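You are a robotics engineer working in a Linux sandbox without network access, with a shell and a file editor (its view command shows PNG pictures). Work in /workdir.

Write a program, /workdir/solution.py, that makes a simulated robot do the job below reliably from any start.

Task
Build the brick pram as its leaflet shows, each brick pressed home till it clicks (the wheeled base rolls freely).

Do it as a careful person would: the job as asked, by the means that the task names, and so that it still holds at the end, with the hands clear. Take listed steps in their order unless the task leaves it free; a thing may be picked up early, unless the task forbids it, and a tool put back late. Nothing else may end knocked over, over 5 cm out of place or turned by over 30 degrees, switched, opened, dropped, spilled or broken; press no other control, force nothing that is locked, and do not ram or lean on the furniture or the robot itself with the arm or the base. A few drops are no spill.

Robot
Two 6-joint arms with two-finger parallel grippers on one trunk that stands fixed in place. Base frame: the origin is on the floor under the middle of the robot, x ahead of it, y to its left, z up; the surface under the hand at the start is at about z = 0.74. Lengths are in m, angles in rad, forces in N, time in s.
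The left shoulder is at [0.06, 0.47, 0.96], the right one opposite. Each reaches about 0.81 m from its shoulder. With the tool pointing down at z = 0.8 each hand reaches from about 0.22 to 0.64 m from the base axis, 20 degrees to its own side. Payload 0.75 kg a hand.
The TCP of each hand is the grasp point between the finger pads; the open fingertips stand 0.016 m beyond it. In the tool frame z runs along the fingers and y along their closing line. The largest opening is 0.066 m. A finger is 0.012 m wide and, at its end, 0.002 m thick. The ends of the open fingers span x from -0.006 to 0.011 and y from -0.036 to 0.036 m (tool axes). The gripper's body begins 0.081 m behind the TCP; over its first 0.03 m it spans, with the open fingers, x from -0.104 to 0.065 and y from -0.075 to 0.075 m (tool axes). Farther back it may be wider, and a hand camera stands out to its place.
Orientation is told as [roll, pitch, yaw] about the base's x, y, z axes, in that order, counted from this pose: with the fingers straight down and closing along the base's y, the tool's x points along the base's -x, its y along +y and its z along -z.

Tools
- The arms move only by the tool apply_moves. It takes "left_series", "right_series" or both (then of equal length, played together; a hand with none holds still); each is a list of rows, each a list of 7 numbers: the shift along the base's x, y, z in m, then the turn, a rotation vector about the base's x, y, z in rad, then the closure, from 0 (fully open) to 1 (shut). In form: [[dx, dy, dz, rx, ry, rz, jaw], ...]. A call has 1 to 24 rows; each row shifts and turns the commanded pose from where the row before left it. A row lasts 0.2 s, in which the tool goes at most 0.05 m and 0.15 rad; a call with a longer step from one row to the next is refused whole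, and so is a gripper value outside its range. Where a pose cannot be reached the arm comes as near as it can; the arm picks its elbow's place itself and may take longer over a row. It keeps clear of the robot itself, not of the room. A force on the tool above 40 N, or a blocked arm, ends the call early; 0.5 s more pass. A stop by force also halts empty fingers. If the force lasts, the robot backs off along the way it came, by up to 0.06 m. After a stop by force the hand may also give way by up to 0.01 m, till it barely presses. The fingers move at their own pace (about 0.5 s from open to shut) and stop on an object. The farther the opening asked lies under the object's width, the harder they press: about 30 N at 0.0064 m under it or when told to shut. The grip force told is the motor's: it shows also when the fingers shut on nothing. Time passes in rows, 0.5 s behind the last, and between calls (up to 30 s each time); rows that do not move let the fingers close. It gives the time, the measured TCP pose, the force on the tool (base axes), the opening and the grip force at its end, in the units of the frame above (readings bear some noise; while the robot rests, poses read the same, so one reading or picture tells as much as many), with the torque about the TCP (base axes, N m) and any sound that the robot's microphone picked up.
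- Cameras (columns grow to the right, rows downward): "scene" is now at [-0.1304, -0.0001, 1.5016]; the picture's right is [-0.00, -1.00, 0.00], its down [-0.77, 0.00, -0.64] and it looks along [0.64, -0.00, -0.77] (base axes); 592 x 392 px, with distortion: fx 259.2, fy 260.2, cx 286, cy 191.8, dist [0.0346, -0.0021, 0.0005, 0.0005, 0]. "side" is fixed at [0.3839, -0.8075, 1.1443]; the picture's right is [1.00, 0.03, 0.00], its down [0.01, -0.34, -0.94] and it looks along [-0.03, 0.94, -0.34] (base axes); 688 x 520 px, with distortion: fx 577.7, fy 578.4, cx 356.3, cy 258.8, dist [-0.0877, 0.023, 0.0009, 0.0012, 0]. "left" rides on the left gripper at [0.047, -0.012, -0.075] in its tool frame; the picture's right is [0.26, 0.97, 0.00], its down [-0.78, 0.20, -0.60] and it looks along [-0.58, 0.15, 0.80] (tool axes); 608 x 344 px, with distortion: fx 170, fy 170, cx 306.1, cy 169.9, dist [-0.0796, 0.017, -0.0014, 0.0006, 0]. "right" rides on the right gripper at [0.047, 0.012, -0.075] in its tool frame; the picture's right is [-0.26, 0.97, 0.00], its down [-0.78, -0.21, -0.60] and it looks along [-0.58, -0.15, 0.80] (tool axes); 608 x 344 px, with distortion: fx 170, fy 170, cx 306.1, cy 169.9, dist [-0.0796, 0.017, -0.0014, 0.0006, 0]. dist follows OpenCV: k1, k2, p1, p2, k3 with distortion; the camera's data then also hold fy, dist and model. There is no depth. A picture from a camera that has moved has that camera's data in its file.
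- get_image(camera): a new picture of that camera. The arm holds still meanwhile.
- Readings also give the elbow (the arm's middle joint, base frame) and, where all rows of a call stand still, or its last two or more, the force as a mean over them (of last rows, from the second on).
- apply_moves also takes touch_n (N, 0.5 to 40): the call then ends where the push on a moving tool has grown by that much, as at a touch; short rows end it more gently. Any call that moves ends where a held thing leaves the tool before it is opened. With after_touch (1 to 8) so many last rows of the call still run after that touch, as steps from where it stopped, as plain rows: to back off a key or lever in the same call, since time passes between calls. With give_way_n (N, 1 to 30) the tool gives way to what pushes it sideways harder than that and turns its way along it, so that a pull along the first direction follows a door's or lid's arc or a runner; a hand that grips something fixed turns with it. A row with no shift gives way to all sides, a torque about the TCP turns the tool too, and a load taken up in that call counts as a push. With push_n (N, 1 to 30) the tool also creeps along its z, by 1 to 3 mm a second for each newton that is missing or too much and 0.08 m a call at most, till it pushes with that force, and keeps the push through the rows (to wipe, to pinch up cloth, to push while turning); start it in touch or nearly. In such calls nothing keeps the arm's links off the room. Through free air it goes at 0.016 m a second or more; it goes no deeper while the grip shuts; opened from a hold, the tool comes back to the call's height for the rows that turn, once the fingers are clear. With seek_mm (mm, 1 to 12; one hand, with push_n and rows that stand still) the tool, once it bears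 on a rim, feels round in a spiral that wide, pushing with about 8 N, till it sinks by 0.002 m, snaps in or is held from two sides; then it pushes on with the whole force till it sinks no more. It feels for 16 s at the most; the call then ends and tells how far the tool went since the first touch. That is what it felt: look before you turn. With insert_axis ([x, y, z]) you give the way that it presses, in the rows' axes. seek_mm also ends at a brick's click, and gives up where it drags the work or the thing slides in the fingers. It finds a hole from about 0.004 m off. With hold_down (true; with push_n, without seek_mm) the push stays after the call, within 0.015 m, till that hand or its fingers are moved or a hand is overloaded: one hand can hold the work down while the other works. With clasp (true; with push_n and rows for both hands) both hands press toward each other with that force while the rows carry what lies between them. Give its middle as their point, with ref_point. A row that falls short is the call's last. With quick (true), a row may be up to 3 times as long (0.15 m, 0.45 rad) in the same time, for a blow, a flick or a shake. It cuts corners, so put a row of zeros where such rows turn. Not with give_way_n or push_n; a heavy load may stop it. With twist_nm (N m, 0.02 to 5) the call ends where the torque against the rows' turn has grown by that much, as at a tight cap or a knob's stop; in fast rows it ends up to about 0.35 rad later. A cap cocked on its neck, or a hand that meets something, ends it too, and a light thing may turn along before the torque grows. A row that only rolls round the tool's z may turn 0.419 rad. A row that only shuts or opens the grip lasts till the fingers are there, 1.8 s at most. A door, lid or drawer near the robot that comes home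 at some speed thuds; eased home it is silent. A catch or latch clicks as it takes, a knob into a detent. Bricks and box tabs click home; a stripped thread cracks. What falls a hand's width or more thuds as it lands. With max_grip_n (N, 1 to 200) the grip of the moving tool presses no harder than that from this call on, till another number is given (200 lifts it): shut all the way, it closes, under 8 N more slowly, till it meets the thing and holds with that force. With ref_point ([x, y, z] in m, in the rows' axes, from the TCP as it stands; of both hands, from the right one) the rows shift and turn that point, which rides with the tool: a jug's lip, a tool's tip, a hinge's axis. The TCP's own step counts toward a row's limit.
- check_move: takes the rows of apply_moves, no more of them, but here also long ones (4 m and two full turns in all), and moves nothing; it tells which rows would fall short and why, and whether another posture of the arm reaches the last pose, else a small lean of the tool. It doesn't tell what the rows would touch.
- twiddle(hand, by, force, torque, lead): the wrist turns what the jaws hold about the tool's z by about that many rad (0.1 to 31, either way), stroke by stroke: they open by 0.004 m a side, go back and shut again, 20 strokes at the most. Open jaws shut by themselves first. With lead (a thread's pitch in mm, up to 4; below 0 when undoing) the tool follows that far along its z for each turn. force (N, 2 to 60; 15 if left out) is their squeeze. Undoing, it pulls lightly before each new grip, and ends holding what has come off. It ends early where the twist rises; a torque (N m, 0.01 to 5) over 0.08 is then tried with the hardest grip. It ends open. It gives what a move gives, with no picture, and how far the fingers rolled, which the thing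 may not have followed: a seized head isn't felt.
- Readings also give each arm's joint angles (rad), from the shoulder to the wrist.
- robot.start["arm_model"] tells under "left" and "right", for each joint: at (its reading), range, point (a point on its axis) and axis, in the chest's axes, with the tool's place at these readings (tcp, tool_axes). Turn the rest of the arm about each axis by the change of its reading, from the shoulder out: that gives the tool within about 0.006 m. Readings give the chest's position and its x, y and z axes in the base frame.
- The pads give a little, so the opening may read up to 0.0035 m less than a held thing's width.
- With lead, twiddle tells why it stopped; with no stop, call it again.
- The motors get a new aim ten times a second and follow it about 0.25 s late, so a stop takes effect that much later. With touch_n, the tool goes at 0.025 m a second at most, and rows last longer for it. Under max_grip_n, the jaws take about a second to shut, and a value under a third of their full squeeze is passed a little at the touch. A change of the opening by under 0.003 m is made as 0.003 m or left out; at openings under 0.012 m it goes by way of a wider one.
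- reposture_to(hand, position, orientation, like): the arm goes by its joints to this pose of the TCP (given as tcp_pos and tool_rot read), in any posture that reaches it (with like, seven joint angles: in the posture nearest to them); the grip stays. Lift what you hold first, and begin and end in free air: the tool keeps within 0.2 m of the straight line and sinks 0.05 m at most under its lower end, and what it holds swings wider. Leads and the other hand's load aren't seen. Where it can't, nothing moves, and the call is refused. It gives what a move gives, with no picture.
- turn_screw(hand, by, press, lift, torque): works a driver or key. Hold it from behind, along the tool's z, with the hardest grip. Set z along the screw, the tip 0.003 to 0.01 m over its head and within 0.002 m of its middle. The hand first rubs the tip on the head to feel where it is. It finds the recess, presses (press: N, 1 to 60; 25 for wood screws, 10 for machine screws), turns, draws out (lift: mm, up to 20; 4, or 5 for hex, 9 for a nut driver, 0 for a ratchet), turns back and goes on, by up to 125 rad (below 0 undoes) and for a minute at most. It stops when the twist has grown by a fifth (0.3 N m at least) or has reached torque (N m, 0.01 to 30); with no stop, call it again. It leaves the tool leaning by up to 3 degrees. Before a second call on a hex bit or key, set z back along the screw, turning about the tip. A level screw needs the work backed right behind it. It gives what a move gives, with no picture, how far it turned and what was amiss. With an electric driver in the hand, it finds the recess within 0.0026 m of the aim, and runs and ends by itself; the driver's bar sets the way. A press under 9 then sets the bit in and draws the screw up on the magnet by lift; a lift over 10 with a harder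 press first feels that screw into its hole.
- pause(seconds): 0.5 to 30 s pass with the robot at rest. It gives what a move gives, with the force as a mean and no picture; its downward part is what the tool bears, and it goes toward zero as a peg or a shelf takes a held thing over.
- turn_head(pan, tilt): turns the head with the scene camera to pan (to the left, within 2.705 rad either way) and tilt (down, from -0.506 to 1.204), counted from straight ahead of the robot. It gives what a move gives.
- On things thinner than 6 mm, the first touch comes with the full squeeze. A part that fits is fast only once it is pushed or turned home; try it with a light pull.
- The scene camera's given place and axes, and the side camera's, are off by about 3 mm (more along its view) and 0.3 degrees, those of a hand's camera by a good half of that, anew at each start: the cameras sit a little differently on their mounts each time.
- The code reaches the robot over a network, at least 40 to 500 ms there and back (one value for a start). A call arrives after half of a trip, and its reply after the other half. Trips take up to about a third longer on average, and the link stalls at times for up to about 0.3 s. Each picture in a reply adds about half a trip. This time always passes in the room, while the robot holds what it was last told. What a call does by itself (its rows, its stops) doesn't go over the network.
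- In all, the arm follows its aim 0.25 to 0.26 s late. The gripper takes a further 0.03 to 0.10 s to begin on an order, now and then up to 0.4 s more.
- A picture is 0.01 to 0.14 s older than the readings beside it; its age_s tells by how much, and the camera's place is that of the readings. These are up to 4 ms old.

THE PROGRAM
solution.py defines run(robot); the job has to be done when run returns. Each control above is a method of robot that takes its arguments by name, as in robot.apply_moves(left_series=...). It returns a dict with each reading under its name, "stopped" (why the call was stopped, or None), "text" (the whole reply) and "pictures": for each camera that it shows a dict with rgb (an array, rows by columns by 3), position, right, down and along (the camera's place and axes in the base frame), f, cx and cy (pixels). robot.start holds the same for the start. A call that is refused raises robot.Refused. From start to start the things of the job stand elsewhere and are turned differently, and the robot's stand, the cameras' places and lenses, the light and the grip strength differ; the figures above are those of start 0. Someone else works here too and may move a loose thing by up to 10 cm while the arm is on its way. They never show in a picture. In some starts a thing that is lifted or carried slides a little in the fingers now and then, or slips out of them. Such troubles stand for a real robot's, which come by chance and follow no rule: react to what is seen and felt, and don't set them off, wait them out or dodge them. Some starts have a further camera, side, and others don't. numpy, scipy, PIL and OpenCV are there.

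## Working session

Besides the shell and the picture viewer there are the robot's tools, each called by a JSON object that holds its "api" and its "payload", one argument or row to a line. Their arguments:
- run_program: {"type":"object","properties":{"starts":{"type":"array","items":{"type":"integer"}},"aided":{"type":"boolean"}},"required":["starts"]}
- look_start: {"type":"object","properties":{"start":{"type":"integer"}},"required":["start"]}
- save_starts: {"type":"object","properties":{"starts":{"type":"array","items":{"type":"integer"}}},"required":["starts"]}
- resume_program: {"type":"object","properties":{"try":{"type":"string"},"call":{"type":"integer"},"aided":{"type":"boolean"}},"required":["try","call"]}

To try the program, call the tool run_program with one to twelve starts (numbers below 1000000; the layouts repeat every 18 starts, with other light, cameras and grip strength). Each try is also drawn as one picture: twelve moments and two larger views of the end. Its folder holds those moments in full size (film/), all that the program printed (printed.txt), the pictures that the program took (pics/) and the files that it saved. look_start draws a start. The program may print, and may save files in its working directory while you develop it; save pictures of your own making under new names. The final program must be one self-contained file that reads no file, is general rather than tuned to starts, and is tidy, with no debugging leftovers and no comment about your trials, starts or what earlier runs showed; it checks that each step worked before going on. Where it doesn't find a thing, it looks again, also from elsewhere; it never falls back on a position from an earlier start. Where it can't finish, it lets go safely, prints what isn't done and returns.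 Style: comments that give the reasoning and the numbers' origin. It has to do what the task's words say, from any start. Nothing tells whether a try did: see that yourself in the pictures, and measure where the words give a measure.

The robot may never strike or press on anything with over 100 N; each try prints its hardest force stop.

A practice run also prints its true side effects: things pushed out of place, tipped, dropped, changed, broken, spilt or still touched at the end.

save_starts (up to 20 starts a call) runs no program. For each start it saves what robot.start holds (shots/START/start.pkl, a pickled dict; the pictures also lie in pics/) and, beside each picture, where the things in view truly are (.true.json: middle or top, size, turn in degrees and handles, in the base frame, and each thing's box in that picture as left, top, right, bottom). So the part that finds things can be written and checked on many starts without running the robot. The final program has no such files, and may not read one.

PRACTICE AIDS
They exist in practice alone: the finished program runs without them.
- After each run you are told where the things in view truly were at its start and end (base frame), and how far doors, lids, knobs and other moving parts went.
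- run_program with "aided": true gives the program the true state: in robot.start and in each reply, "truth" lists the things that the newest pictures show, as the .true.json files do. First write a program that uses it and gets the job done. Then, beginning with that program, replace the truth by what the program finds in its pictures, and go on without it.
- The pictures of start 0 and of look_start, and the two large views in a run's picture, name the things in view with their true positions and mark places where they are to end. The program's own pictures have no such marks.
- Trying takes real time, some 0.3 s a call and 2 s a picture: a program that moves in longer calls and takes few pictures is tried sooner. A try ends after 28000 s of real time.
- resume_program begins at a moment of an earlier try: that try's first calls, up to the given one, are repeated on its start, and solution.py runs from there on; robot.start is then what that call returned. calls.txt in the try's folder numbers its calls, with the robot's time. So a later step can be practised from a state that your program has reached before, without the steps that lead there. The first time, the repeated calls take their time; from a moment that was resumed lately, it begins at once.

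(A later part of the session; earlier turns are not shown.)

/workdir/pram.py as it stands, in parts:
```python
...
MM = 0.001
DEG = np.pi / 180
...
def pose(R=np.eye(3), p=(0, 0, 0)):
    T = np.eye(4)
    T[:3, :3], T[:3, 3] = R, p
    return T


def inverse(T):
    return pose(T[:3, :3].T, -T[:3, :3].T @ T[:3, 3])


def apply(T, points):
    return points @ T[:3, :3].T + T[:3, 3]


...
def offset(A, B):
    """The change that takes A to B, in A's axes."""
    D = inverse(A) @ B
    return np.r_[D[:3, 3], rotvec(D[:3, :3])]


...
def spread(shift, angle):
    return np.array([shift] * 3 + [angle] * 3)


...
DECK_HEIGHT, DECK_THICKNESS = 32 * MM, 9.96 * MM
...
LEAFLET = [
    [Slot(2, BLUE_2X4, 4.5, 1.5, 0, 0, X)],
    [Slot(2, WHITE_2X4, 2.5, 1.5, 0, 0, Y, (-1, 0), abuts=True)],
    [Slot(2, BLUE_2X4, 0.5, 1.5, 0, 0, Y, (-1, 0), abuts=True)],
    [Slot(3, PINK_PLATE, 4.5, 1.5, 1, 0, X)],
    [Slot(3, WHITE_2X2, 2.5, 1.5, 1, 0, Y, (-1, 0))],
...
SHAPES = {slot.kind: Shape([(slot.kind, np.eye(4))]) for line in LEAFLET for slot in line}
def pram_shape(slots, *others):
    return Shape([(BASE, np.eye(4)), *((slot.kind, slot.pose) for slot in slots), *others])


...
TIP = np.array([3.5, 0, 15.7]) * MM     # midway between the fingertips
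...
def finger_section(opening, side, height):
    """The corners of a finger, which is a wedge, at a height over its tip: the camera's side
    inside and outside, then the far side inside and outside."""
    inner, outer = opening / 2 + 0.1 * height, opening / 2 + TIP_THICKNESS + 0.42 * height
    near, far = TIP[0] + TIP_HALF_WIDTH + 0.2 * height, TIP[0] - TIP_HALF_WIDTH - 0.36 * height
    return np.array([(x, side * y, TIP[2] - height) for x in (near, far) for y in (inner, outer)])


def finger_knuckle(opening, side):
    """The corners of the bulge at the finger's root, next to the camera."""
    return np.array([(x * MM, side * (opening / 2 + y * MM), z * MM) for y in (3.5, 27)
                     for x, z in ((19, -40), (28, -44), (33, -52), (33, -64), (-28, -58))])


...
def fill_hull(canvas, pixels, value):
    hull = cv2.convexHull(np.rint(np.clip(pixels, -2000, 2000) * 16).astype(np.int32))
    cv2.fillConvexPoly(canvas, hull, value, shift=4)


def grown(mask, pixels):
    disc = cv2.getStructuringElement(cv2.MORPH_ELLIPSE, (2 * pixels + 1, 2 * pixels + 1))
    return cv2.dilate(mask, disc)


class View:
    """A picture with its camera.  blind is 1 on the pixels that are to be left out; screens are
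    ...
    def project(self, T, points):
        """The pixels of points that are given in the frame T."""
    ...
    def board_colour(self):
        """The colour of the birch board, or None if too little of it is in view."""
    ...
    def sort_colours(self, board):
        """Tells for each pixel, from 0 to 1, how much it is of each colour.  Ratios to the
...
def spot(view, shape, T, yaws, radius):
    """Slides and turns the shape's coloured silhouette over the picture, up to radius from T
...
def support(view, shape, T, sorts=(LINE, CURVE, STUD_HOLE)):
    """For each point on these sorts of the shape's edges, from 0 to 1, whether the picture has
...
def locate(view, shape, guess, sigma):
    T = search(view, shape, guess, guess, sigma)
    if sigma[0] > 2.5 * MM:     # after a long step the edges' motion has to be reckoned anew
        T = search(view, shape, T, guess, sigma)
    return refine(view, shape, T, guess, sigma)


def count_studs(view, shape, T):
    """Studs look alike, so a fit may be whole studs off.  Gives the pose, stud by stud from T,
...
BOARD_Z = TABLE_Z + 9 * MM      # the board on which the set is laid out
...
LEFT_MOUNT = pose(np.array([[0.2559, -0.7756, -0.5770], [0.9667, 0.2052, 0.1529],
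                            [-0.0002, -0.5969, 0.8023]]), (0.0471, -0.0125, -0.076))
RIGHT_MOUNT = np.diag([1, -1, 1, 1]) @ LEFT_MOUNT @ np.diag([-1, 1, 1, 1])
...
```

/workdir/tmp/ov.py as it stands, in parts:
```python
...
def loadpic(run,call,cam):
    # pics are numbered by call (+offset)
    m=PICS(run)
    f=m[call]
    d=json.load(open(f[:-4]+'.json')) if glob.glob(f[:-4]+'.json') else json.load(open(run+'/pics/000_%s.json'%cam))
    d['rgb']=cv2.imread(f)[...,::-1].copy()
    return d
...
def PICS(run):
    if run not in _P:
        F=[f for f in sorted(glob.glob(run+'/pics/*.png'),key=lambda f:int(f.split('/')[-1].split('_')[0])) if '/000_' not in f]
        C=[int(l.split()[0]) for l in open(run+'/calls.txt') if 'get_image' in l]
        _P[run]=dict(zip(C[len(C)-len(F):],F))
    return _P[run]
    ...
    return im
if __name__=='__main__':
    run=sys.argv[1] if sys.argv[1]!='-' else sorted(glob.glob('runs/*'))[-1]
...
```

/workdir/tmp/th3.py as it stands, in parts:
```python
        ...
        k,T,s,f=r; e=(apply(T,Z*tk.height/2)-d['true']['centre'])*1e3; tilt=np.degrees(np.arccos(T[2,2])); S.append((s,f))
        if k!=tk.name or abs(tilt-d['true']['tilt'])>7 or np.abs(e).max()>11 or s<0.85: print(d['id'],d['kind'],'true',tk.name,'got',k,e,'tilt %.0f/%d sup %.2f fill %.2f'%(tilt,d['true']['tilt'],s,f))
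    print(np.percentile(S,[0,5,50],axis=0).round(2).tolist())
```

View /workdir/tmp/a.png

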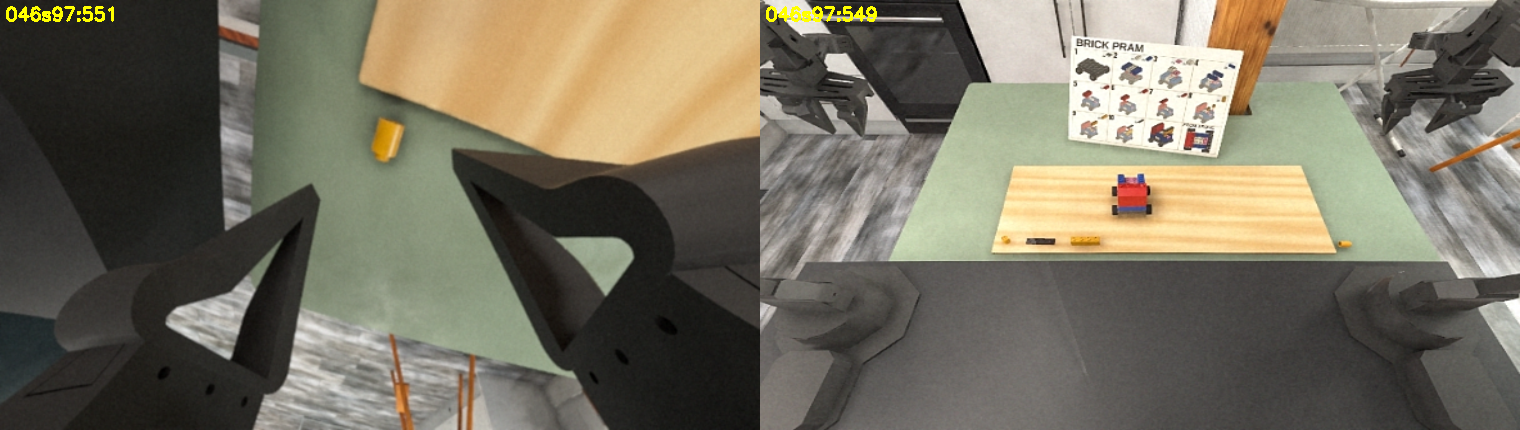

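```bash
cd /workdir; cat runs/046_start82/printed.txt | tail -8; awk '$1>=960 && /get_image|reposture/ {printf "%s%s ", $1, ($4=="reposture_to"?"P\n":"")}' runs/046_start82/calls.txt | head -12; cat > tmp/crop.py <<'E'
"""crop.py RUN calls... -> sheet of pictures, 3 a row"""
import sys; sys.path.insert(0,'/workdir/tmp')
from ov import *
run=glob.glob('runs/%s'%sys.argv[1].replace('s','_start'))[0]; m=PICS(run); ims=[]
for c in sys.argv[2:]:
    c=min(m,key=lambda k:abs(k-int(c))); im=cv2.imread(m[c])
    im=im[120:270,200:420] if 'scene' in m[c] else im[20:230,150:458]
    im=cv2.resize(im,(560,382),interpolation=cv2.INTER_CUBIC); cv2.putText(im,'%d'%c,(5,20),0,0.6,(0,255,255),2); ims.append(im)
while len(ims)%3: ims.append(ims[0]*0)
cv2.imwrite('tmp/a.png',np.vstack([np.hstack(ims[i:i+3]) for i in range(0,len(ims),3)]))
E
sed -n 260,300p src/b_shapes.py
```

```text
Fitted the blue 1x4 of step 4.
Fitted the red 2x4 of step 5.
Fitted the red 2x4 of step 6.
Fitted the red slope of step 7.
Fitted the yellow round of step 8.
Fitted the yellow round of step 8.
Fitted the yellow 1x4 of step 9.
Not fitted: black 1x4 plate of step 10
960 963 968 972 977 981 985 987 989 991 993 995 997 999 1001 1003 1005 1011P
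 1012 1015 1017 1019 1022 1024 1026 1029 1031 1033 1035 1042 1044 1046 1052P
 1053 1056 1059 1074 1076P
 1077 1079 1081 1084 1087 1089 1091 1093 1098 1100 1101 1104 1107 1109 1114 1116 1119 1124 1127 1130 1135 1138 1140 1141 1145 1147 1148 1152 1153 1159P
 1160 1163 1166 1170 1181 1183 1185P
 1186 1188 1190 1193 1195 1200 1202 1203 1209 1210 1216P
 1217 1220 1222P
 1223 1226 1228 1231 1233 1235 1240 1241 1244 1252 1253 1259P
 1260 1263 1265P
 1266 1269 1271 1274 1276 1281 1283 1284 1291 1292 1298P
 1299 1302 1304P
 1305 1308 1310 1313 1315 1320 1322 1323 1329 1330 1336P
    inside and outside, then the far side inside and outside."""
    inner, outer = opening / 2 + 0.1 * height, opening / 2 + TIP_THICKNESS + 0.42 * height
    near, far = TIP[0] + TIP_HALF_WIDTH + 0.2 * height, TIP[0] - TIP_HALF_WIDTH - 0.36 * height
    return np.array([(x, side * y, TIP[2] - height) for x in (near, far) for y in (inner, outer)])


def finger_knuckle(opening, side):
    """The corners of the bulge at the finger's root, next to the camera."""
    return np.array([(x * MM, side * (opening / 2 + y * MM), z * MM) for y in (3.5, 27)
                     for x, z in ((19, -40), (28, -44), (33, -52), (33, -64), (-28, -58))])


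def finger_outline(opening):
    """The three edges of each fingertip that stand out against the table."""
    shape = Shape()
    for side in (-1, 1):
        tip, up = finger_section(opening, side, 0), finger_section(opening, side, 27 * MM)
        shape.lines += [(tip[0], tip[2]), (tip[1], up[1]), (tip[2], up[2])]
    return shape


def gripper_points(opening):
    points = []
    for side, height in itertools.product((-1, 1), (0, 3, 6, 10, 15, 21, 28, 36, 46, 58, 72)):
        corners = finger_section(opening, side, height * MM)
        points += [corners[:2] + t * (corners[2:] - corners[:2]) for t in (0, 0.25, 0.5, 0.75, 1)]
    for xs, z in (((-45, -20, 0, 20, 45, 65), -81), ((-104, -85, -65), -109)):
        points.append(np.array([(x, y, z) for x in xs for y in range(-75, 76, 25)]) * MM)
    return np.vstack(points)
```

```bash
cd /workdir; rm -f tmp/a.png; python3 tmp/crop.py 046s82 1056 1059 1074 1107 1116 1124 1135 1141 1148 1153 1163 1170 1183 1190 1202
```

```text
(no output)
```

View /workdir/tmp/a.png

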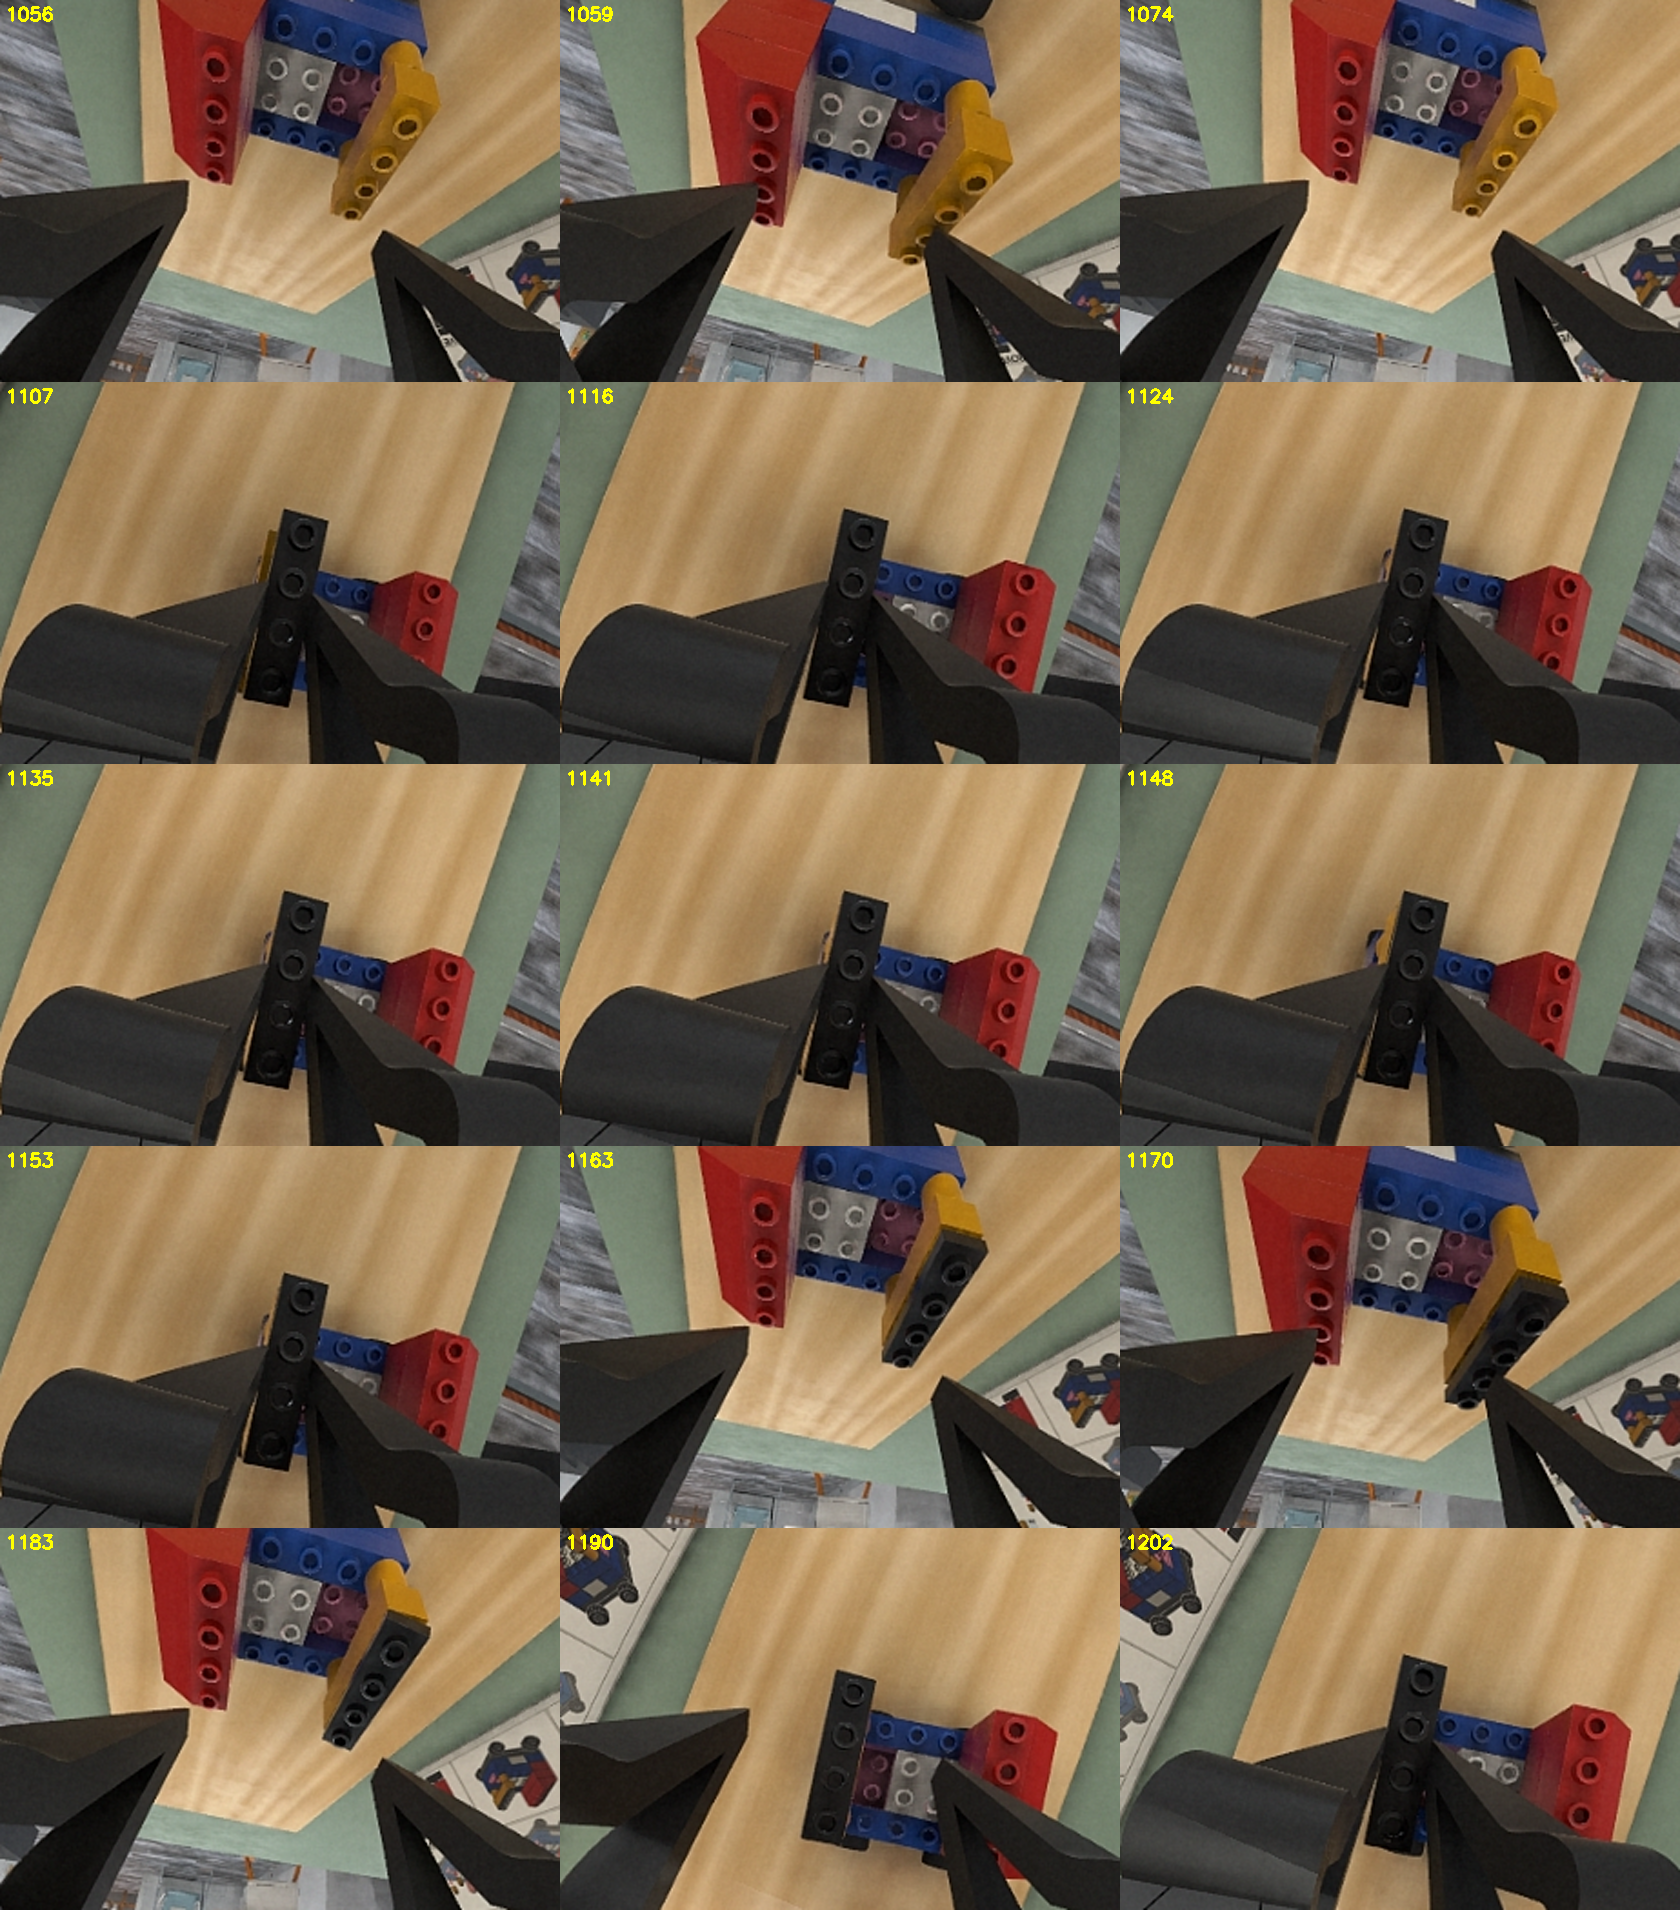

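```bash
cd /workdir; sed -n 1166,1185p runs/046_start82/calls.txt | cut -c1-200; python3 - <<'E'
import sys; sys.path.insert(0,'/workdir/tmp')
from ov import *
run='runs/046_start82'; m=PICS(run); ims=[]
for c in (1074,1163,1166,1170,1181,1183,1220,1263):
    im=cv2.imread(m[c])[10:230,230:440]
    im=cv2.resize(im,None,fx=2.3,fy=2.3,interpolation=cv2.INTER_CUBIC); im=np.uint8(255*(im/255.)**0.7); cv2.putText(im,'%d'%c,(5,20),0,0.6,(0,255,255),2); ims.append(im)
cv2.imwrite('tmp/a.png',np.vstack([np.hstack(ims[i:i+4]) for i in range(0,len(ims),4)]))
E
ls runs/046_start82/film
```

```text
1166 1256.6 s get_image
1167 1257.7 s apply_moves
1168 1258.7 s apply_moves
1169 1259.5 s apply_moves
1170 1259.5 s get_image
1171 1261.9 s apply_moves
1172 1262.9 s apply_moves
1173 1263.9 s apply_moves
1174 1264.8 s apply_moves
1175 1265.8 s apply_moves
1176 1266.8 s apply_moves
1177 1268.1 s apply_moves
1178 1268.9 s apply_moves
1179 1270.0 s apply_moves
1180 1271.6 s apply_moves
1181 1271.7 s get_image
1182 1274.3 s apply_moves
1183 1274.4 s get_image
1184 1280.3 s apply_moves
1185 1281.2 s reposture_to
00_0s.png
01_82s.png
02_215s.png
03_426s.png
04_626s.png
05_856s.png
06_1226s.png
07_1330s.png
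08_1435s.png
09_1541s.png
10_1677s.png
11_1802s.png
```

View /workdir/tmp/a.png

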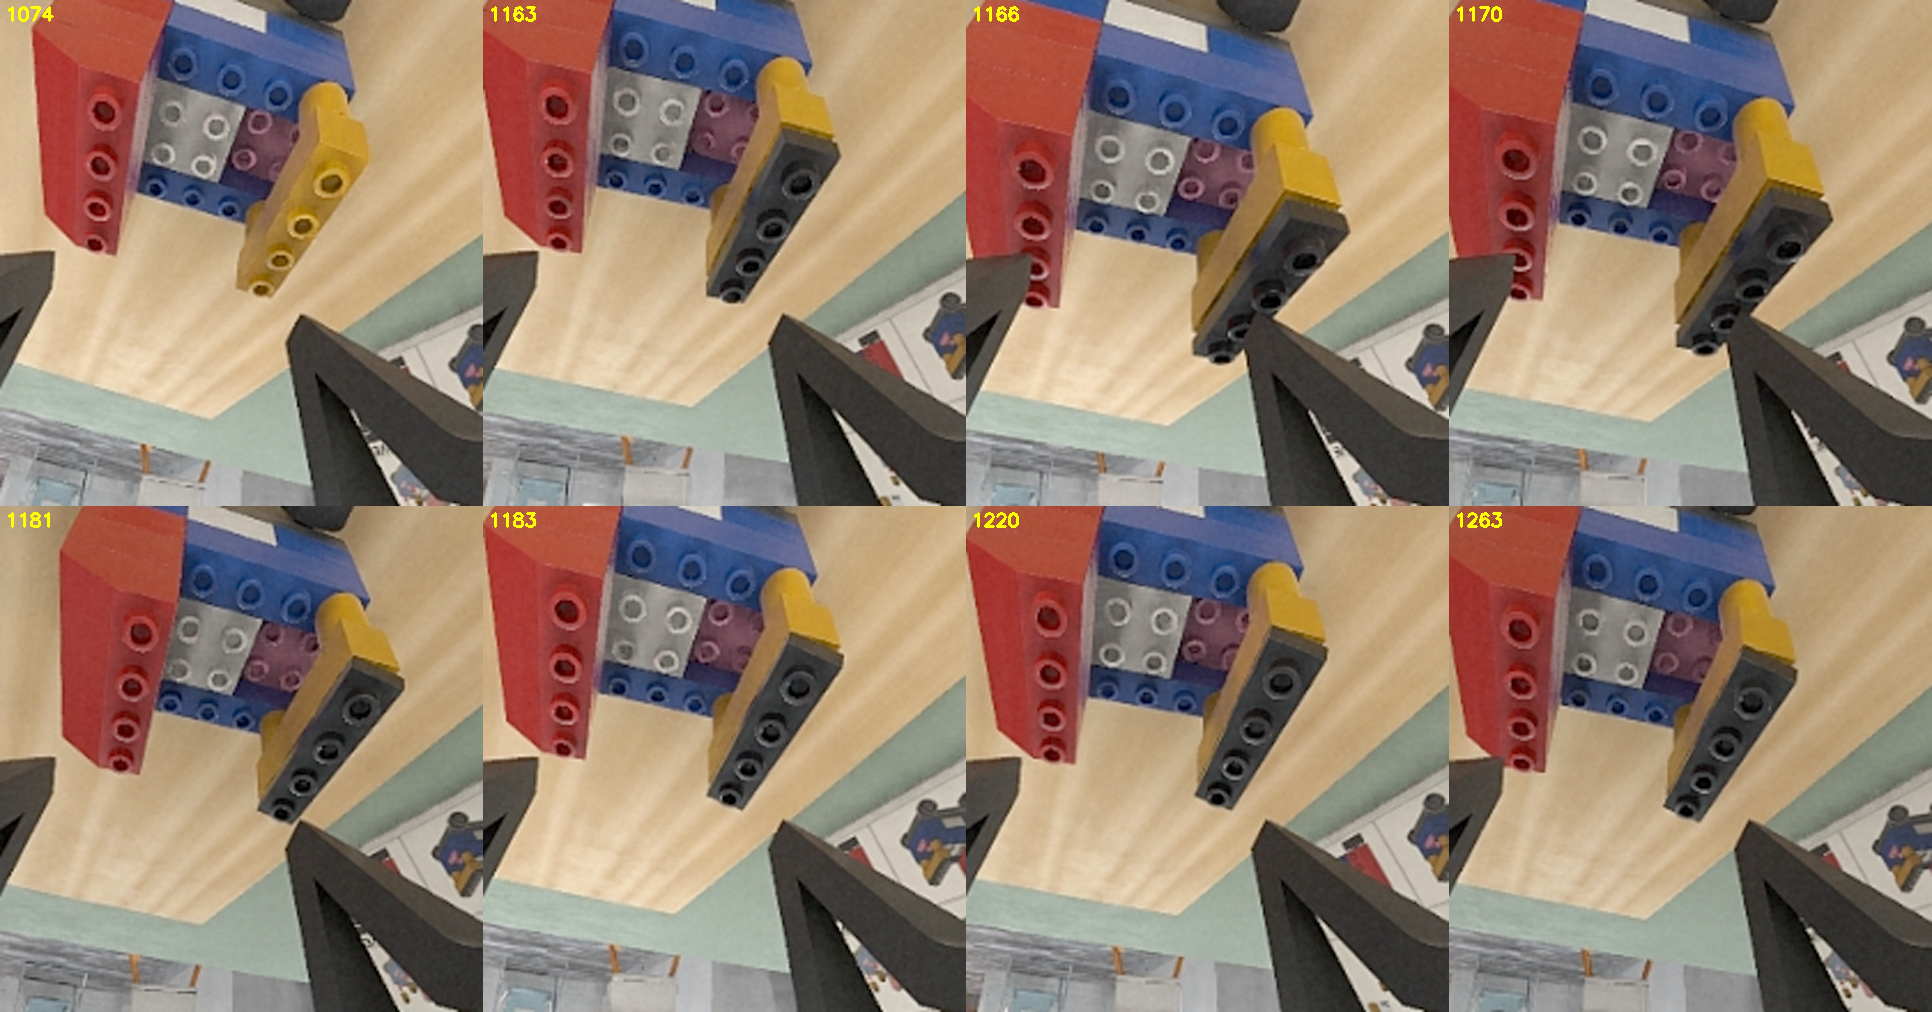

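```bash
cd /workdir; cat src/c_vision.py
```

```text
# ---------------------------------------------------------------------------------------------
# Pictures: colours give a thing's place to some millimetres, edges to a tenth of one.
# ---------------------------------------------------------------------------------------------

def sample(image, pixels):
    flat = pixels.reshape(-1, pixels.shape[-2], 2).astype(np.float32)
    values = cv2.remap(image, flat[..., 0], flat[..., 1], cv2.INTER_LINEAR,
                       borderMode=cv2.BORDER_REPLICATE)
    return values.reshape(*pixels.shape[:-1], -1)


def fill_hull(canvas, pixels, value):
    hull = cv2.convexHull(np.rint(np.clip(pixels, -2000, 2000) * 16).astype(np.int32))
    cv2.fillConvexPoly(canvas, hull, value, shift=4)


def grown(mask, pixels):
    disc = cv2.getStructuringElement(cv2.MORPH_ELLIPSE, (2 * pixels + 1, 2 * pixels + 1))
    return cv2.dilate(mask, disc)


class View:
    """A picture with its camera.  blind is 1 on the pixels that are to be left out; screens are
    the things (shape, pose, margin) that may stand before what is looked for."""

    def __init__(self, picture):
        self.image = np.asarray(picture["rgb"], np.float32)
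        self.size = np.array(self.image.shape[1::-1])
        u, _, v = np.linalg.svd(np.array([picture[k] for k in ("right", "down", "along")]).T)
        self.pose = pose(u @ v, picture["position"])
        self.focal = np.array([picture["f"], picture.get("fy", picture["f"])])
        self.centre = np.array([picture["cx"], picture["cy"]])
        self.distortion = np.array(picture.get("dist", [0] * 5), float)
        self.blind = np.zeros(self.image.shape[:2], np.float32)
        self.smooth = cv2.GaussianBlur(self.image, (0, 0), 0.6)
        self.gradient = [cv2.Sobel(self.smooth, cv2.CV_32F, i, 1 - i) / 8 for i in (1, 0)]
        self.colours, self.screens = {}, []

    def project(self, T, points):
        """The pixels of points that are given in the frame T."""
        seen = apply(inverse(self.pose) @ T, points)
        x, y = np.moveaxis(seen[..., :2] / np.maximum(seen[..., 2:], MM), -1, 0)
        k1, k2, p1, p2, k3 = self.distortion
        r = np.minimum(x * x + y * y, 6.0)      # the lens model holds only inside the picture
        gain = 1 + r * (k1 + r * (k2 + r * k3))
        return np.stack([x * gain + 2 * p1 * x * y + p2 * (r + 2 * x * x),
                         y * gain + 2 * p2 * x * y + p1 * (r + 2 * y * y)], -1) \
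            * self.focal + self.centre

    def on_level(self, pixel, z):
        """The point at the height z that a pixel shows."""
        matrix = pose(np.diag([*self.focal, 1]))[:3, :3]
        matrix[:2, 2] = self.centre
        ray = cv2.undistortPoints(np.array([[pixel]], float), matrix, self.distortion)[0, 0]
        ray = self.pose[:3, :3] @ np.r_[ray, 1]
        return self.pose[:3, 3] + ray * (z - self.pose[2, 3]) / min(ray[2], -0.05)

    def silhouette(self, shape, T):
        mask = np.zeros_like(self.blind)
        for _, corners in shape.patches:
            fill_hull(mask, self.project(T, corners), 1)
        return mask

    def board_colour(self):
        """The colour of the birch board, or None if too little of it is in view."""
        red, green, blue = np.moveaxis(self.smooth + 1, 2, 0)
        birch = ((red > 1.06 * green) & (red < 1.42 * green) & (blue > 0.56 * green)
                 & (blue < 0.86 * green) & (green > 80) & (self.blind == 0))
        if birch.sum() < 1500:
            return None
        pixels = self.smooth[birch]
        unclipped = pixels[pixels[:, 0] <= max(245, np.percentile(pixels[:, 0], 10))]
        return np.median(unclipped / unclipped[:, 1:2], axis=0) * np.median(pixels[:, 1])

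    def sort_colours(self, board):
        """Tells for each pixel, from 0 to 1, how much it is of each colour.  Ratios to the
        board's colour cancel light and colour cast.  On that scale grey lies at red -0.16, blue
        0.27, and each limit lies where a blurred border is half brick and half board."""
        logs = np.log((self.smooth + 10) / (board + 10)).astype(np.float32)
        red, blue, light = logs[..., 0] - logs[..., 1], logs[..., 2] - logs[..., 1], logs.mean(2)
        from_grey, green = np.hypot(red + 0.16, blue - 0.27), -red - blue
        self.colours = {
            "blue": ramp(blue, 0.33, 0.5) * ramp(red, 0.05, -0.08),
            "red": ramp(red, 0.17, 0.43) * ramp(blue, 0.45, 0.35) * ramp(blue, -0.3, -0.15),
            "pink": ramp(red, 0.04, 0.14) * ramp(red, 0.6, 0.45) * ramp(blue, 0.16, 0.3)
            * ramp(light, -0.6, -0.35),
            "yellow": ramp(blue, -0.15, -0.35) * ramp(red, 0.5, 0.35),
            "white": ramp(from_grey, 0.19, 0.11) * ramp(green, 0, -0.06) * ramp(light, -0.5, -0.25),
            "dark": ramp(-light - from_grey, 0.1, 0.35) * ramp(from_grey, 0.55, 0.42)
            * ramp(green, 0.12, 0.06),
            "board": ramp(np.hypot(red, blue), 0.2, 0.14) * ramp(light, -0.6, -0.4),
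            "table": ramp(green, 0.04, 0.08) * ramp(red, -0.12, -0.18) * ramp(light, -0.8, -0.6),
        }


Sighting = namedtuple("Sighting", "pose score fill")


def spot(view, shape, T, yaws, radius):
    """Slides and turns the shape's coloured silhouette over the picture, up to radius from T
    and at T's height.  score: the pixels that fit less those that don't, and less the same colour
    all round it, so that a wide area of that colour scores 0; fill: the score per pixel."""
    middle = apply(T, shape.corners().mean(0))
    pixel = view.project(np.eye(4), middle)
    scale = view.focal[0] / np.linalg.norm(middle - view.pose[:3, 3])
    slide, margin = int(np.ceil(radius * scale)), int(np.ceil(4 * MM * scale))
    half = int(min(np.abs(view.project(T, shape.corners()) - pixel).max() * 1.4, 200)) + margin + 3
    size, corner = 2 * half + 1, np.rint(pixel).astype(int) - half
    window = np.float32([[1, 0, slide - corner[0]], [0, 1, slide - corner[1]]])
    names = list(dict.fromkeys(colour for colour, _ in shape.patches))
    *layers, seen = [cv2.warpAffine(layer * (1 - view.blind), window, (size + 2 * slide,) * 2)
                     for layer in [view.colours[name] for name in names] + [1]]
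    best = None
    for yaw in yaws:
        turned = pose(p=middle) @ pose(turn(Z * yaw)) @ pose(p=-middle) @ T
        eye = apply(inverse(turned), view.pose[:3, 3])
        canvas = np.zeros((3 * size, 3 * size), np.uint8)       # drawn finer, for soft borders
        for colour, corners in sorted(shape.patches,
                                      key=lambda patch: -np.linalg.norm(patch[1].mean(0) - eye)):
            fill_hull(canvas, 3 * (view.project(turned, corners) - corner) + 1,
                      1 + names.index(colour))
        masks = [cv2.resize(np.float32(canvas == 1 + i), (size, size),
                            interpolation=cv2.INTER_AREA) for i in range(len(names))]
        whole = sum(masks)
        ring = grown(whole, margin + 1) - grown(whole, 1)
        masks[0] = masks[0] - 0.5 * ring * masks[0].sum() / max(ring.sum(), 1)
        scores = sum(cv2.matchTemplate(layer, kernel, cv2.TM_CCORR) for layer, kernel
                     in zip(layers + [seen], [2 * mask for mask in masks] + [-whole]))
        _, score, _, (u, v) = cv2.minMaxLoc(scores)
        if best is None or score > best.score:
            area = max((seen[v:v + size, u:u + size] * whole).sum(), 0.2 * whole.sum(), 1)
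            shift = view.on_level(pixel + (u - slide, v - slide), middle[2]) \
                - view.on_level(pixel, middle[2])
            best = Sighting(moved(turned, shift), score, score / area)
    return best


class Outline:
    """The visible edges of a shape at the pose T, two pixels apart, and how they move with T."""

    def __init__(self, view, shape, T):
        eye = apply(inverse(T), view.pose[:3, 3])
        points, tangents, stretches, sorts = shape.edges(
            eye, 2 * np.linalg.norm(eye) / view.focal[0])
        pixels = view.project(T, points)
        free = ((pixels > 3) & (pixels < view.size - 4)).all(1) \
            & (sample(view.blind, pixels)[:, 0] < 0.1)
        for screen, at, margin in view.screens:
            free &= ~screen.hides(apply(inverse(at), view.pose[:3, 3]),
                                  apply(inverse(at) @ T, points), margin)
        along = view.project(T, points + 0.1 * MM * tangents) - pixels
        along /= np.linalg.norm(along, axis=1)[:, None] + 1e-12
        # The two edges of a face that is seen nearly edge-on would both cling to one step in the
        # picture and hold the pose there, so both are left out.
        lines = np.flatnonzero(sorts == LINE)
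        i, j = lines[KDTree(pixels[lines]).query_pairs(2.8, output_type="ndarray")].T
        crowded = (np.abs((along[i] * along[j]).sum(1)) > 0.9) \
            & (np.linalg.norm(np.cross(points[i] - points[j], tangents[i]), axis=1) > 2 * MM)
        free[i[crowded]] = free[j[crowded]] = False
        if free.sum() < 20:
            raise Setback("too little of it is in view")
        points, self.pixels, self.sorts = points[free], pixels[free], sorts[free]
        self.stretches = np.unique(stretches[free], return_inverse=True)[1]
        self.tangents = along[free]
        self.normals = self.tangents[:, ::-1] * (-1, 1)
        self.motion = np.stack([view.project(nudged(T, 1e-5 * change), points) - self.pixels
                                for change in np.eye(6)], 2) / 1e-5
        self.motion_across = np.einsum("ni,nik->nk", self.normals, self.motion)
        members = np.float32(self.stretches == np.arange(self.stretches.max() + 1)[:, None])
        self.counts = members.sum(1)
        self.mean = members / self.counts[:, None]      # averages over each stretch
        self.stretch_sorts = np.rint(self.mean @ self.sorts)

    def contrast(self, view, chosen, shifts):
        """The step in colour across the chosen stretches, at each of the shifts of their
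        points.  The mean over a stretch keeps faint edges and loses the grain."""
        points = chosen[self.stretches]
        at = self.pixels[points, None] + (shifts if shifts.ndim == 2 else shifts[points])
        steps = sum(sample(view.gradient[i], at) * self.normals[points, i, None, None]
                    for i in (0, 1))
        means = self.mean[chosen][:, points] @ steps.reshape(len(steps), -1)
        return np.linalg.norm(means.reshape(len(means), -1, 3), axis=2)


def search(view, shape, T, guess, sigma, reach=14):
    """The pose, up to reach pixels from T, at which the edges have most contrast.  Random poses
    are scored on tables of contrast that are blurred less and less, and the best are varied."""
    outline = Outline(view, shape, T)
    sides = np.isin(outline.stretch_sorts, (LINE, CURVE))
    holes = outline.stretch_sorts == STUD_HOLE
    if not sides.any():
        raise Setback("none of its sides is in view")
    steps = np.arange(-reach, reach + 0.1, 0.5)
    contrast = outline.contrast(view, sides, steps[:, None] * outline.normals[:, None])
    contrast = np.maximum(0, contrast - 0.8 * gaussian_filter1d(contrast, 4, mode="nearest"))
    side_table = contrast / (contrast + 2.5) * outline.counts[sides, None]
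    side_motion = outline.mean[sides] @ outline.motion_across
    if holes.any():
        grid = np.stack(np.meshgrid(steps[::2], steps[::2]), -1)
        contrast = outline.contrast(view, holes, grid.reshape(-1, 2))
        hole_table = (contrast / (contrast + 10) * outline.counts[holes, None]).reshape(
            -1, *grid.shape[:2])
        hole_motion = np.einsum("gn,nik->gik", outline.mean[holes], outline.motion)
    expected = offset(T, guess)
    stiffness = (side_motion.T * outline.counts[sides]) @ side_motion / outline.counts[sides].sum()
    random = np.random.default_rng(0)
    changes = expected + random.normal(size=(6000, 6)) * sigma
    for blur, keep in ((2, 150), (1.6, 100), (1.3, 60), (1, 40), (0.8, 20), (0.6, 10), (0.4, 3)):
        table = gaussian_filter1d(side_table, 2 * blur)
        i = np.clip(np.rint((changes @ side_motion.T + reach) * 2), 0, 4 * reach).astype(int)
        scores = table[np.arange(len(table)), i].sum(1)
        scores -= (((changes - expected) / sigma) ** 2).sum(1)
        if holes.any():
            table = gaussian_filter1d(gaussian_filter1d(hole_table, blur, 1), blur, 2)
            i = np.rint(np.einsum("dk,gik->dgi", changes, hole_motion) + reach)
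            i = np.clip(i, 0, 2 * reach).astype(int)
            scores += table[np.arange(len(table)), i[..., 1], i[..., 0]].sum(1)
        best = changes[np.argsort(-scores)[:keep]]
        scatter = np.linalg.cholesky(np.linalg.inv(stiffness / (0.45 * blur) ** 2
                                                   + np.diag(4 / sigma ** 2)))
        changes = np.vstack([best, best[random.integers(keep, size=2000)]
                             + random.normal(size=(2000, 6)) @ scatter.T])
    return nudged(T, best[0])


def refine(view, shape, T, guess, sigma):
    """Pulls the edges onto the nearest steps in colour, to a fraction of a pixel.  Bright areas
    spread a little into dark ones; that bleed is fitted too, or it would falsify the distance."""
    prior, bleed = np.diag(1 / np.r_[sigma, 1] ** 2), 0.0
    for reach in (2.5, 1.5, 1.5):
        outline = Outline(view, shape, T)
        steps = np.arange(-reach - 1.5, reach + 1.6, 0.5)
        across = outline.pixels[:, None] + steps[:, None] * outline.normals[:, None]
        profile = sum(sample(view.image, across + i * outline.tangents[:, None])
                      for i in (-1, 0, 1)) / 3
        rise = (profile[:, 3:] + profile[:, 2:-1] - profile[:, 1:-2] - profile[:, :-3]) / 2
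        slope, sign = np.linalg.norm(rise, axis=2), np.tanh(rise[:, 1:-1].sum(2) / 20)
        before, here, after = slope[:, :-2], slope[:, 1:-1], slope[:, 2:]
        peaks = (steps[1:-4] + steps[4:-1]) / 2 \
            + 0.25 * (before - after) / np.minimum(before - 2 * here + after, -1e-6)
        strength = ((here >= before) & (here > after)) * here ** 2 / (here ** 2 + 12 ** 2)
        trust = np.array([0.4, 1, 1, 0.3])[outline.sorts]
        change = np.zeros(6)
        for width in reach * np.array([0.6, 0.45, 0.33, 0.33]):
            miss = (peaks - bleed * sign - (outline.motion_across @ change)[:, None]) / width
            weights = strength * np.exp(-0.5 * np.minimum(miss ** 2, 50))
            total = weights.sum(1) + 1e-9
            motion = np.c_[outline.motion_across, (weights * sign).sum(1) / total]
            weighted = motion.T * np.minimum(total, 1) * trust / max(1, 2 * width) ** 2
            *change, bleed = np.linalg.solve(
                weighted @ motion + prior,
                weighted @ ((weights * peaks).sum(1) / total) + prior @ np.r_[offset(T, guess), 0])
        T = nudged(T, change)
    return T


def support(view, shape, T, sorts=(LINE, CURVE, STUD_HOLE)):
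    """For each point on these sorts of the shape's edges, from 0 to 1, whether the picture has
    an edge there.  On a true edge the contrast is about three times that beside it."""
    outline = Outline(view, shape, T)
    steps = np.arange(-3, 3.1, 0.5)
    contrast = outline.contrast(view, outline.counts > 0, steps[:, None] * outline.normals[:, None])
    on = contrast[:, np.abs(steps) < 0.6].max(1)
    beside = contrast[:, np.abs(steps) > 1.4].mean(1)
    clear = np.array([2.1, 2.1, 2.6, 1.7])[outline.stretch_sorts.astype(int)]
    found = ramp(on / (beside + 1) / clear, 0.55, 1)
    return found[outline.stretches[np.isin(outline.sorts, sorts)]]


def locate(view, shape, guess, sigma):
    T = search(view, shape, guess, guess, sigma)
    if sigma[0] > 2.5 * MM:     # after a long step the edges' motion has to be reckoned anew
        T = search(view, shape, T, guess, sigma)
    return refine(view, shape, T, guess, sigma)


def count_studs(view, shape, T):
    """Studs look alike, so a fit may be whole studs off.  Gives the pose, stud by stud from T,
    at which most edges are found."""
    def found(T):
        try:
            return (support(view, shape, T) - 0.5).sum()
        except Setback:
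            return -np.inf

    for _ in range(3):
        best = max((T @ pose(p=way * PITCH) for way in (X, -X, Y, -Y)), key=found)
        if found(best) <= max(found(T), 0):
            break
        T = locate(view, shape, best, spread(2 * MM, 2 * DEG))
    return T
```

```bash
cd /workdir; cat > tmp/t82.py <<'E'
import sys,time; sys.path.insert(0,'/workdir/tmp')
from ov import *
from builtins import print
np.set_printoptions(precision=1,suppress=True,linewidth=200)
ALL=[s for l in LEAFLET for s in l]; body=pram_shape(ALL[:10])
def getview(run,c):
    cam=PICS(run)[c].split('_')[-1][:-4]
    v=View(loadpic(run,c,cam)); tool=v.pose@inverse(LEFT_MOUNT if cam=='left' else RIGHT_MOUNT)
    for side in (-1,1):
        wedge=np.vstack([finger_section(0.066,side,h) for h in (0,62*MM)])
        for k in (wedge,finger_knuckle(0.066,side)): fill_hull(v.blind,v.project(tool,k),1)
    v.blind=grown(v.blind,3); v.sort_colours(v.board_colour()); return v,tool
def pram_in(v,tool,shape):
    p=apply(tool,TIP); best=None
    for z in (-0.012,0,0.012):
        g=spot(v,shape,pose(p=(p[0],p[1],BOARD_Z+DECK_HEIGHT+z)),np.arange(-20,21,5)*DEG,0.05).pose
        for k in range(2): g=locate(v,shape,g,spread(6*MM,4*DEG))
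        g=count_studs(v,shape,g)
        s=support(v,shape,g).mean()
        if not best or s>best[0]: best=s,g
    return best
if __name__=='__main__':
  run=glob.glob('runs/%s'%sys.argv[1].replace('s','_start'))[0]
  for c in map(int,sys.argv[2:]):
    v,tool=getview(run,c); s,g=pram_in(v,tool,pram_shape(ALL[:13]))
    g=locate(v,body,g,spread(2*MM,2*DEG)); out='%d sup %.2f'%(c,s)
    for sl in ALL[10:]:
        v.screens=[(pram_shape([x for x in ALL[:(13 if c<1100 else 14)] if x is not sl]),g,0)]
        try:
            b=locate(v,SHAPES[sl.kind],g@sl.pose,spread(2.5*MM,4*DEG)); o=offset(g@sl.pose,b); out+=' | %s %s %.2f'%(sl.kind.name[-5:],o/np.r_[[MM]*3,[DEG]*3],support(v,SHAPES[sl.kind],b).mean())
        except Setback as e: out+=' | -'
    print(out,flush=True)
E
python3 tmp/t82.py 046s82 1056 1074 1163 1181 1183 1188 1220 1263
```

```text
1056 sup 0.82 | - | round [ 0.1 -0.1  0.2  0.2 -0.4 -0. ] 0.99 | w 1x4 [-0.1  0.   1.2 -0.2  1.2 -0.2] 0.82 | plate [-0.7  1.7 -3.5  0.9  2.4  0.1] 0.70
1074 sup 0.86 | - | round [ 0.1 -0.1  0.1  0.3 -1.  -0. ] 0.94 | w 1x4 [-0.2 -0.2 -0.  -0.3 -0.1 -0.2] 0.86 | plate [-1.5  2.  -4.1  1.2  1.5  0.4] 0.75
1163 sup 0.79 | - | round [ 0.1 -0.   0.1  0.3 -0.7  0. ] 0.92 | w 1x4 [ 0.   0.  -0.1  0.3 -0.1 -0.3] 0.89 | plate [ 0.1 -0.4  2.8 -0.6  0.3 -0.4] 0.75
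1181 sup 0.79 | - | round [ 0.  -0.   0.1  0.4 -0.6 -0. ] 0.93 | w 1x4 [-0.  -0.  -0.1  0.1 -0.2 -0.1] 0.70 | plate [ -0.7   0.1   1.9   0.3 -10.7  -0.2] 0.92
1183 sup 0.76 | - | round [ 0.1 -0.2  0.2  0.3 -0.2  0. ] 1.00 | w 1x4 [-0.1 -0.1 -0.1  0.3  0.1 -0.1] 0.77 | plate [ -0.7   0.    2.1   0.2 -10.   -0.1] 0.97
1188 sup 0.66 | - | - | - | plate [-1.5 -0.1  1.1 -0.1 -4.4  0.7] 0.84
1220 sup 0.78 | - | round [ 0.1 -0.1  0.2  0.5 -1.3  0. ] 1.00 | w 1x4 [-0.7 -0.   0.7 -0.2  0.3 -0.2] 0.88 | plate [ -1.8  -0.    2.2  -0.4 -10.5  -0.3] 1.00
1263 sup 0.79 | - | round [ 0.1 -0.2  0.1  0.2 -0.1 -0. ] 0.94 | w 1x4 [-0.4 -0.2  0.7 -0.2  0.2 -0.6] 0.86 | plate [ -1.7  -0.    2.4  -0.2 -10.6  -1. ] 1.00
```

```bash
cd /workdir; for r in runs/046_start*; do echo "== $r $(tail -1 $r/calls.txt)"; grep -v "^Fitted" $r/printed.txt | head -12 | cut -c1-130; done; cat tmp/revs.py | head -40
```

```text
== runs/046_start80 1251 1621.3 s reposture_to
Setback at the blue 2x4 of step 2: it is no longer where it was.
Setback at the black 1x4 plate of step 10: from close by it is a black 1x4 plate that lies otherwise.
Setback at the black 1x4 plate of step 10: it is no longer where it was.
Setback at the black 1x4 plate of step 10: it is not where it was.
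Setback at the black 1x4 plate of step 10: from close by it is a black 1x4 plate that lies otherwise.
Setback at the black 1x4 plate of step 10: it is not where it was.
Setback at the black 1x4 plate of step 10: the fingers do not get down beside it.
Setback at the black 1x4 plate of step 10: it is not where it was.
The pram is built.
== runs/046_start82 1594 1801.5 s reposture_to
Setback at the white 2x2 of step 3: it is no longer where it was.
Not fitted: black 1x4 plate of step 10
== runs/046_start84 1404 1761.3 s reposture_to
Setback at the red 2x4 of step 5: it is not where it was.
Setback at the black 1x4 plate of step 10: the pram has rolled away.
The pram is built.
== runs/046_start85 983 1136.9 s reposture_to
Setback at the yellow round of step 8: it is no longer where it was.
Setback at the black 1x4 plate of step 10: from close by it is a black 1x4 plate that lies otherwise.
Setback at the black 1x4 plate of step 10: it is no longer where it was.
The pram is built.
== runs/046_start86 1077 1721.1 s reposture_to
Setback at the yellow round of step 8: it is no longer where it was.
The pram is built.
== runs/046_start87 1107 1276.2 s reposture_to
The pram is built.
== runs/046_start88 942 1142.0 s reposture_to
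Setback at the black 1x4 plate of step 10: the fingers do not get down beside it.
The pram is built.
== runs/046_start89 998 1302.0 s reposture_to
Setback at the yellow round of step 8: the right arm was stopped: stopped in row 7 (right hand): the force on the tool passed its 
The pram is built.
== runs/046_start90 1430 2007.0 s reposture_to
Setback at the black 1x4 plate of step 10: the brick does not go onto its studs.
The pram is built.
== runs/046_start91 1256 1406.4 s reposture_to
The pram is built.
== runs/046_start94 1332 1943.9 s reposture_to
The pram is built.
== runs/046_start97 1117 1797.5 s reposture_to
Setback at the blue 1x4 of step 4: it is no longer where it was.
Setback at the yellow round of step 8: from close by it is a yellow round that lies otherwise.
Setback at the yellow round of step 8: the brick is not in view or out of reach.
Setback at the yellow 1x4 of step 9: it is not on the pram.
Setback at the yellow 1x4 of step 9: the right arm does not reach there.
Setback at the yellow 1x4 of step 9: the right arm does not reach there.
Setback at the yellow 1x4 of step 9: the left arm does not reach there.
Setback at the yellow 1x4 of step 9: the right arm does not reach there.
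Setback at the yellow 1x4 of step 9: the left arm does not reach there.
Setback at the yellow 1x4 of step 9: the right arm does not reach there.
Setback at the yellow 1x4 of step 9: the left arm does not reach there.
Setback at the yellow 1x4 of step 9: the right arm does not reach there.
import re,glob,sys
for r in sys.argv[1:]:
  for f in sorted(glob.glob('runs/%s_start*/trace.txt'%r)):
    t=open(f).read()
    for b in t.split('== call ')[1:]:
        m=re.match(r'(\d+) real \S+ (\w)\w+ (.*?) -> (None|\[.*?\])',b)
        if m[3]!='wheeled base' or m[4]=='None': continue
        xyz=[float(v) for v in m[4][1:-1].split()]
        fb=re.findall(r'find_brick +(.*)',b); z=[(x.split()[0]+','+x.split()[2]) if x.strip()!='None' else 'None' for x in fb]
        d=re.findall(r'push (\S+) read \S+ drift \S+ \S+ (\S+)',b)
        if xyz[0]>39: print(f[5:8]+f[14:-10],m[1],int(xyz[2]),z,'C'*b.count('click'),'P'*b.count('pop'),[x[1] for x in d],'FIT' if 'Fitted' in b else '--')
```

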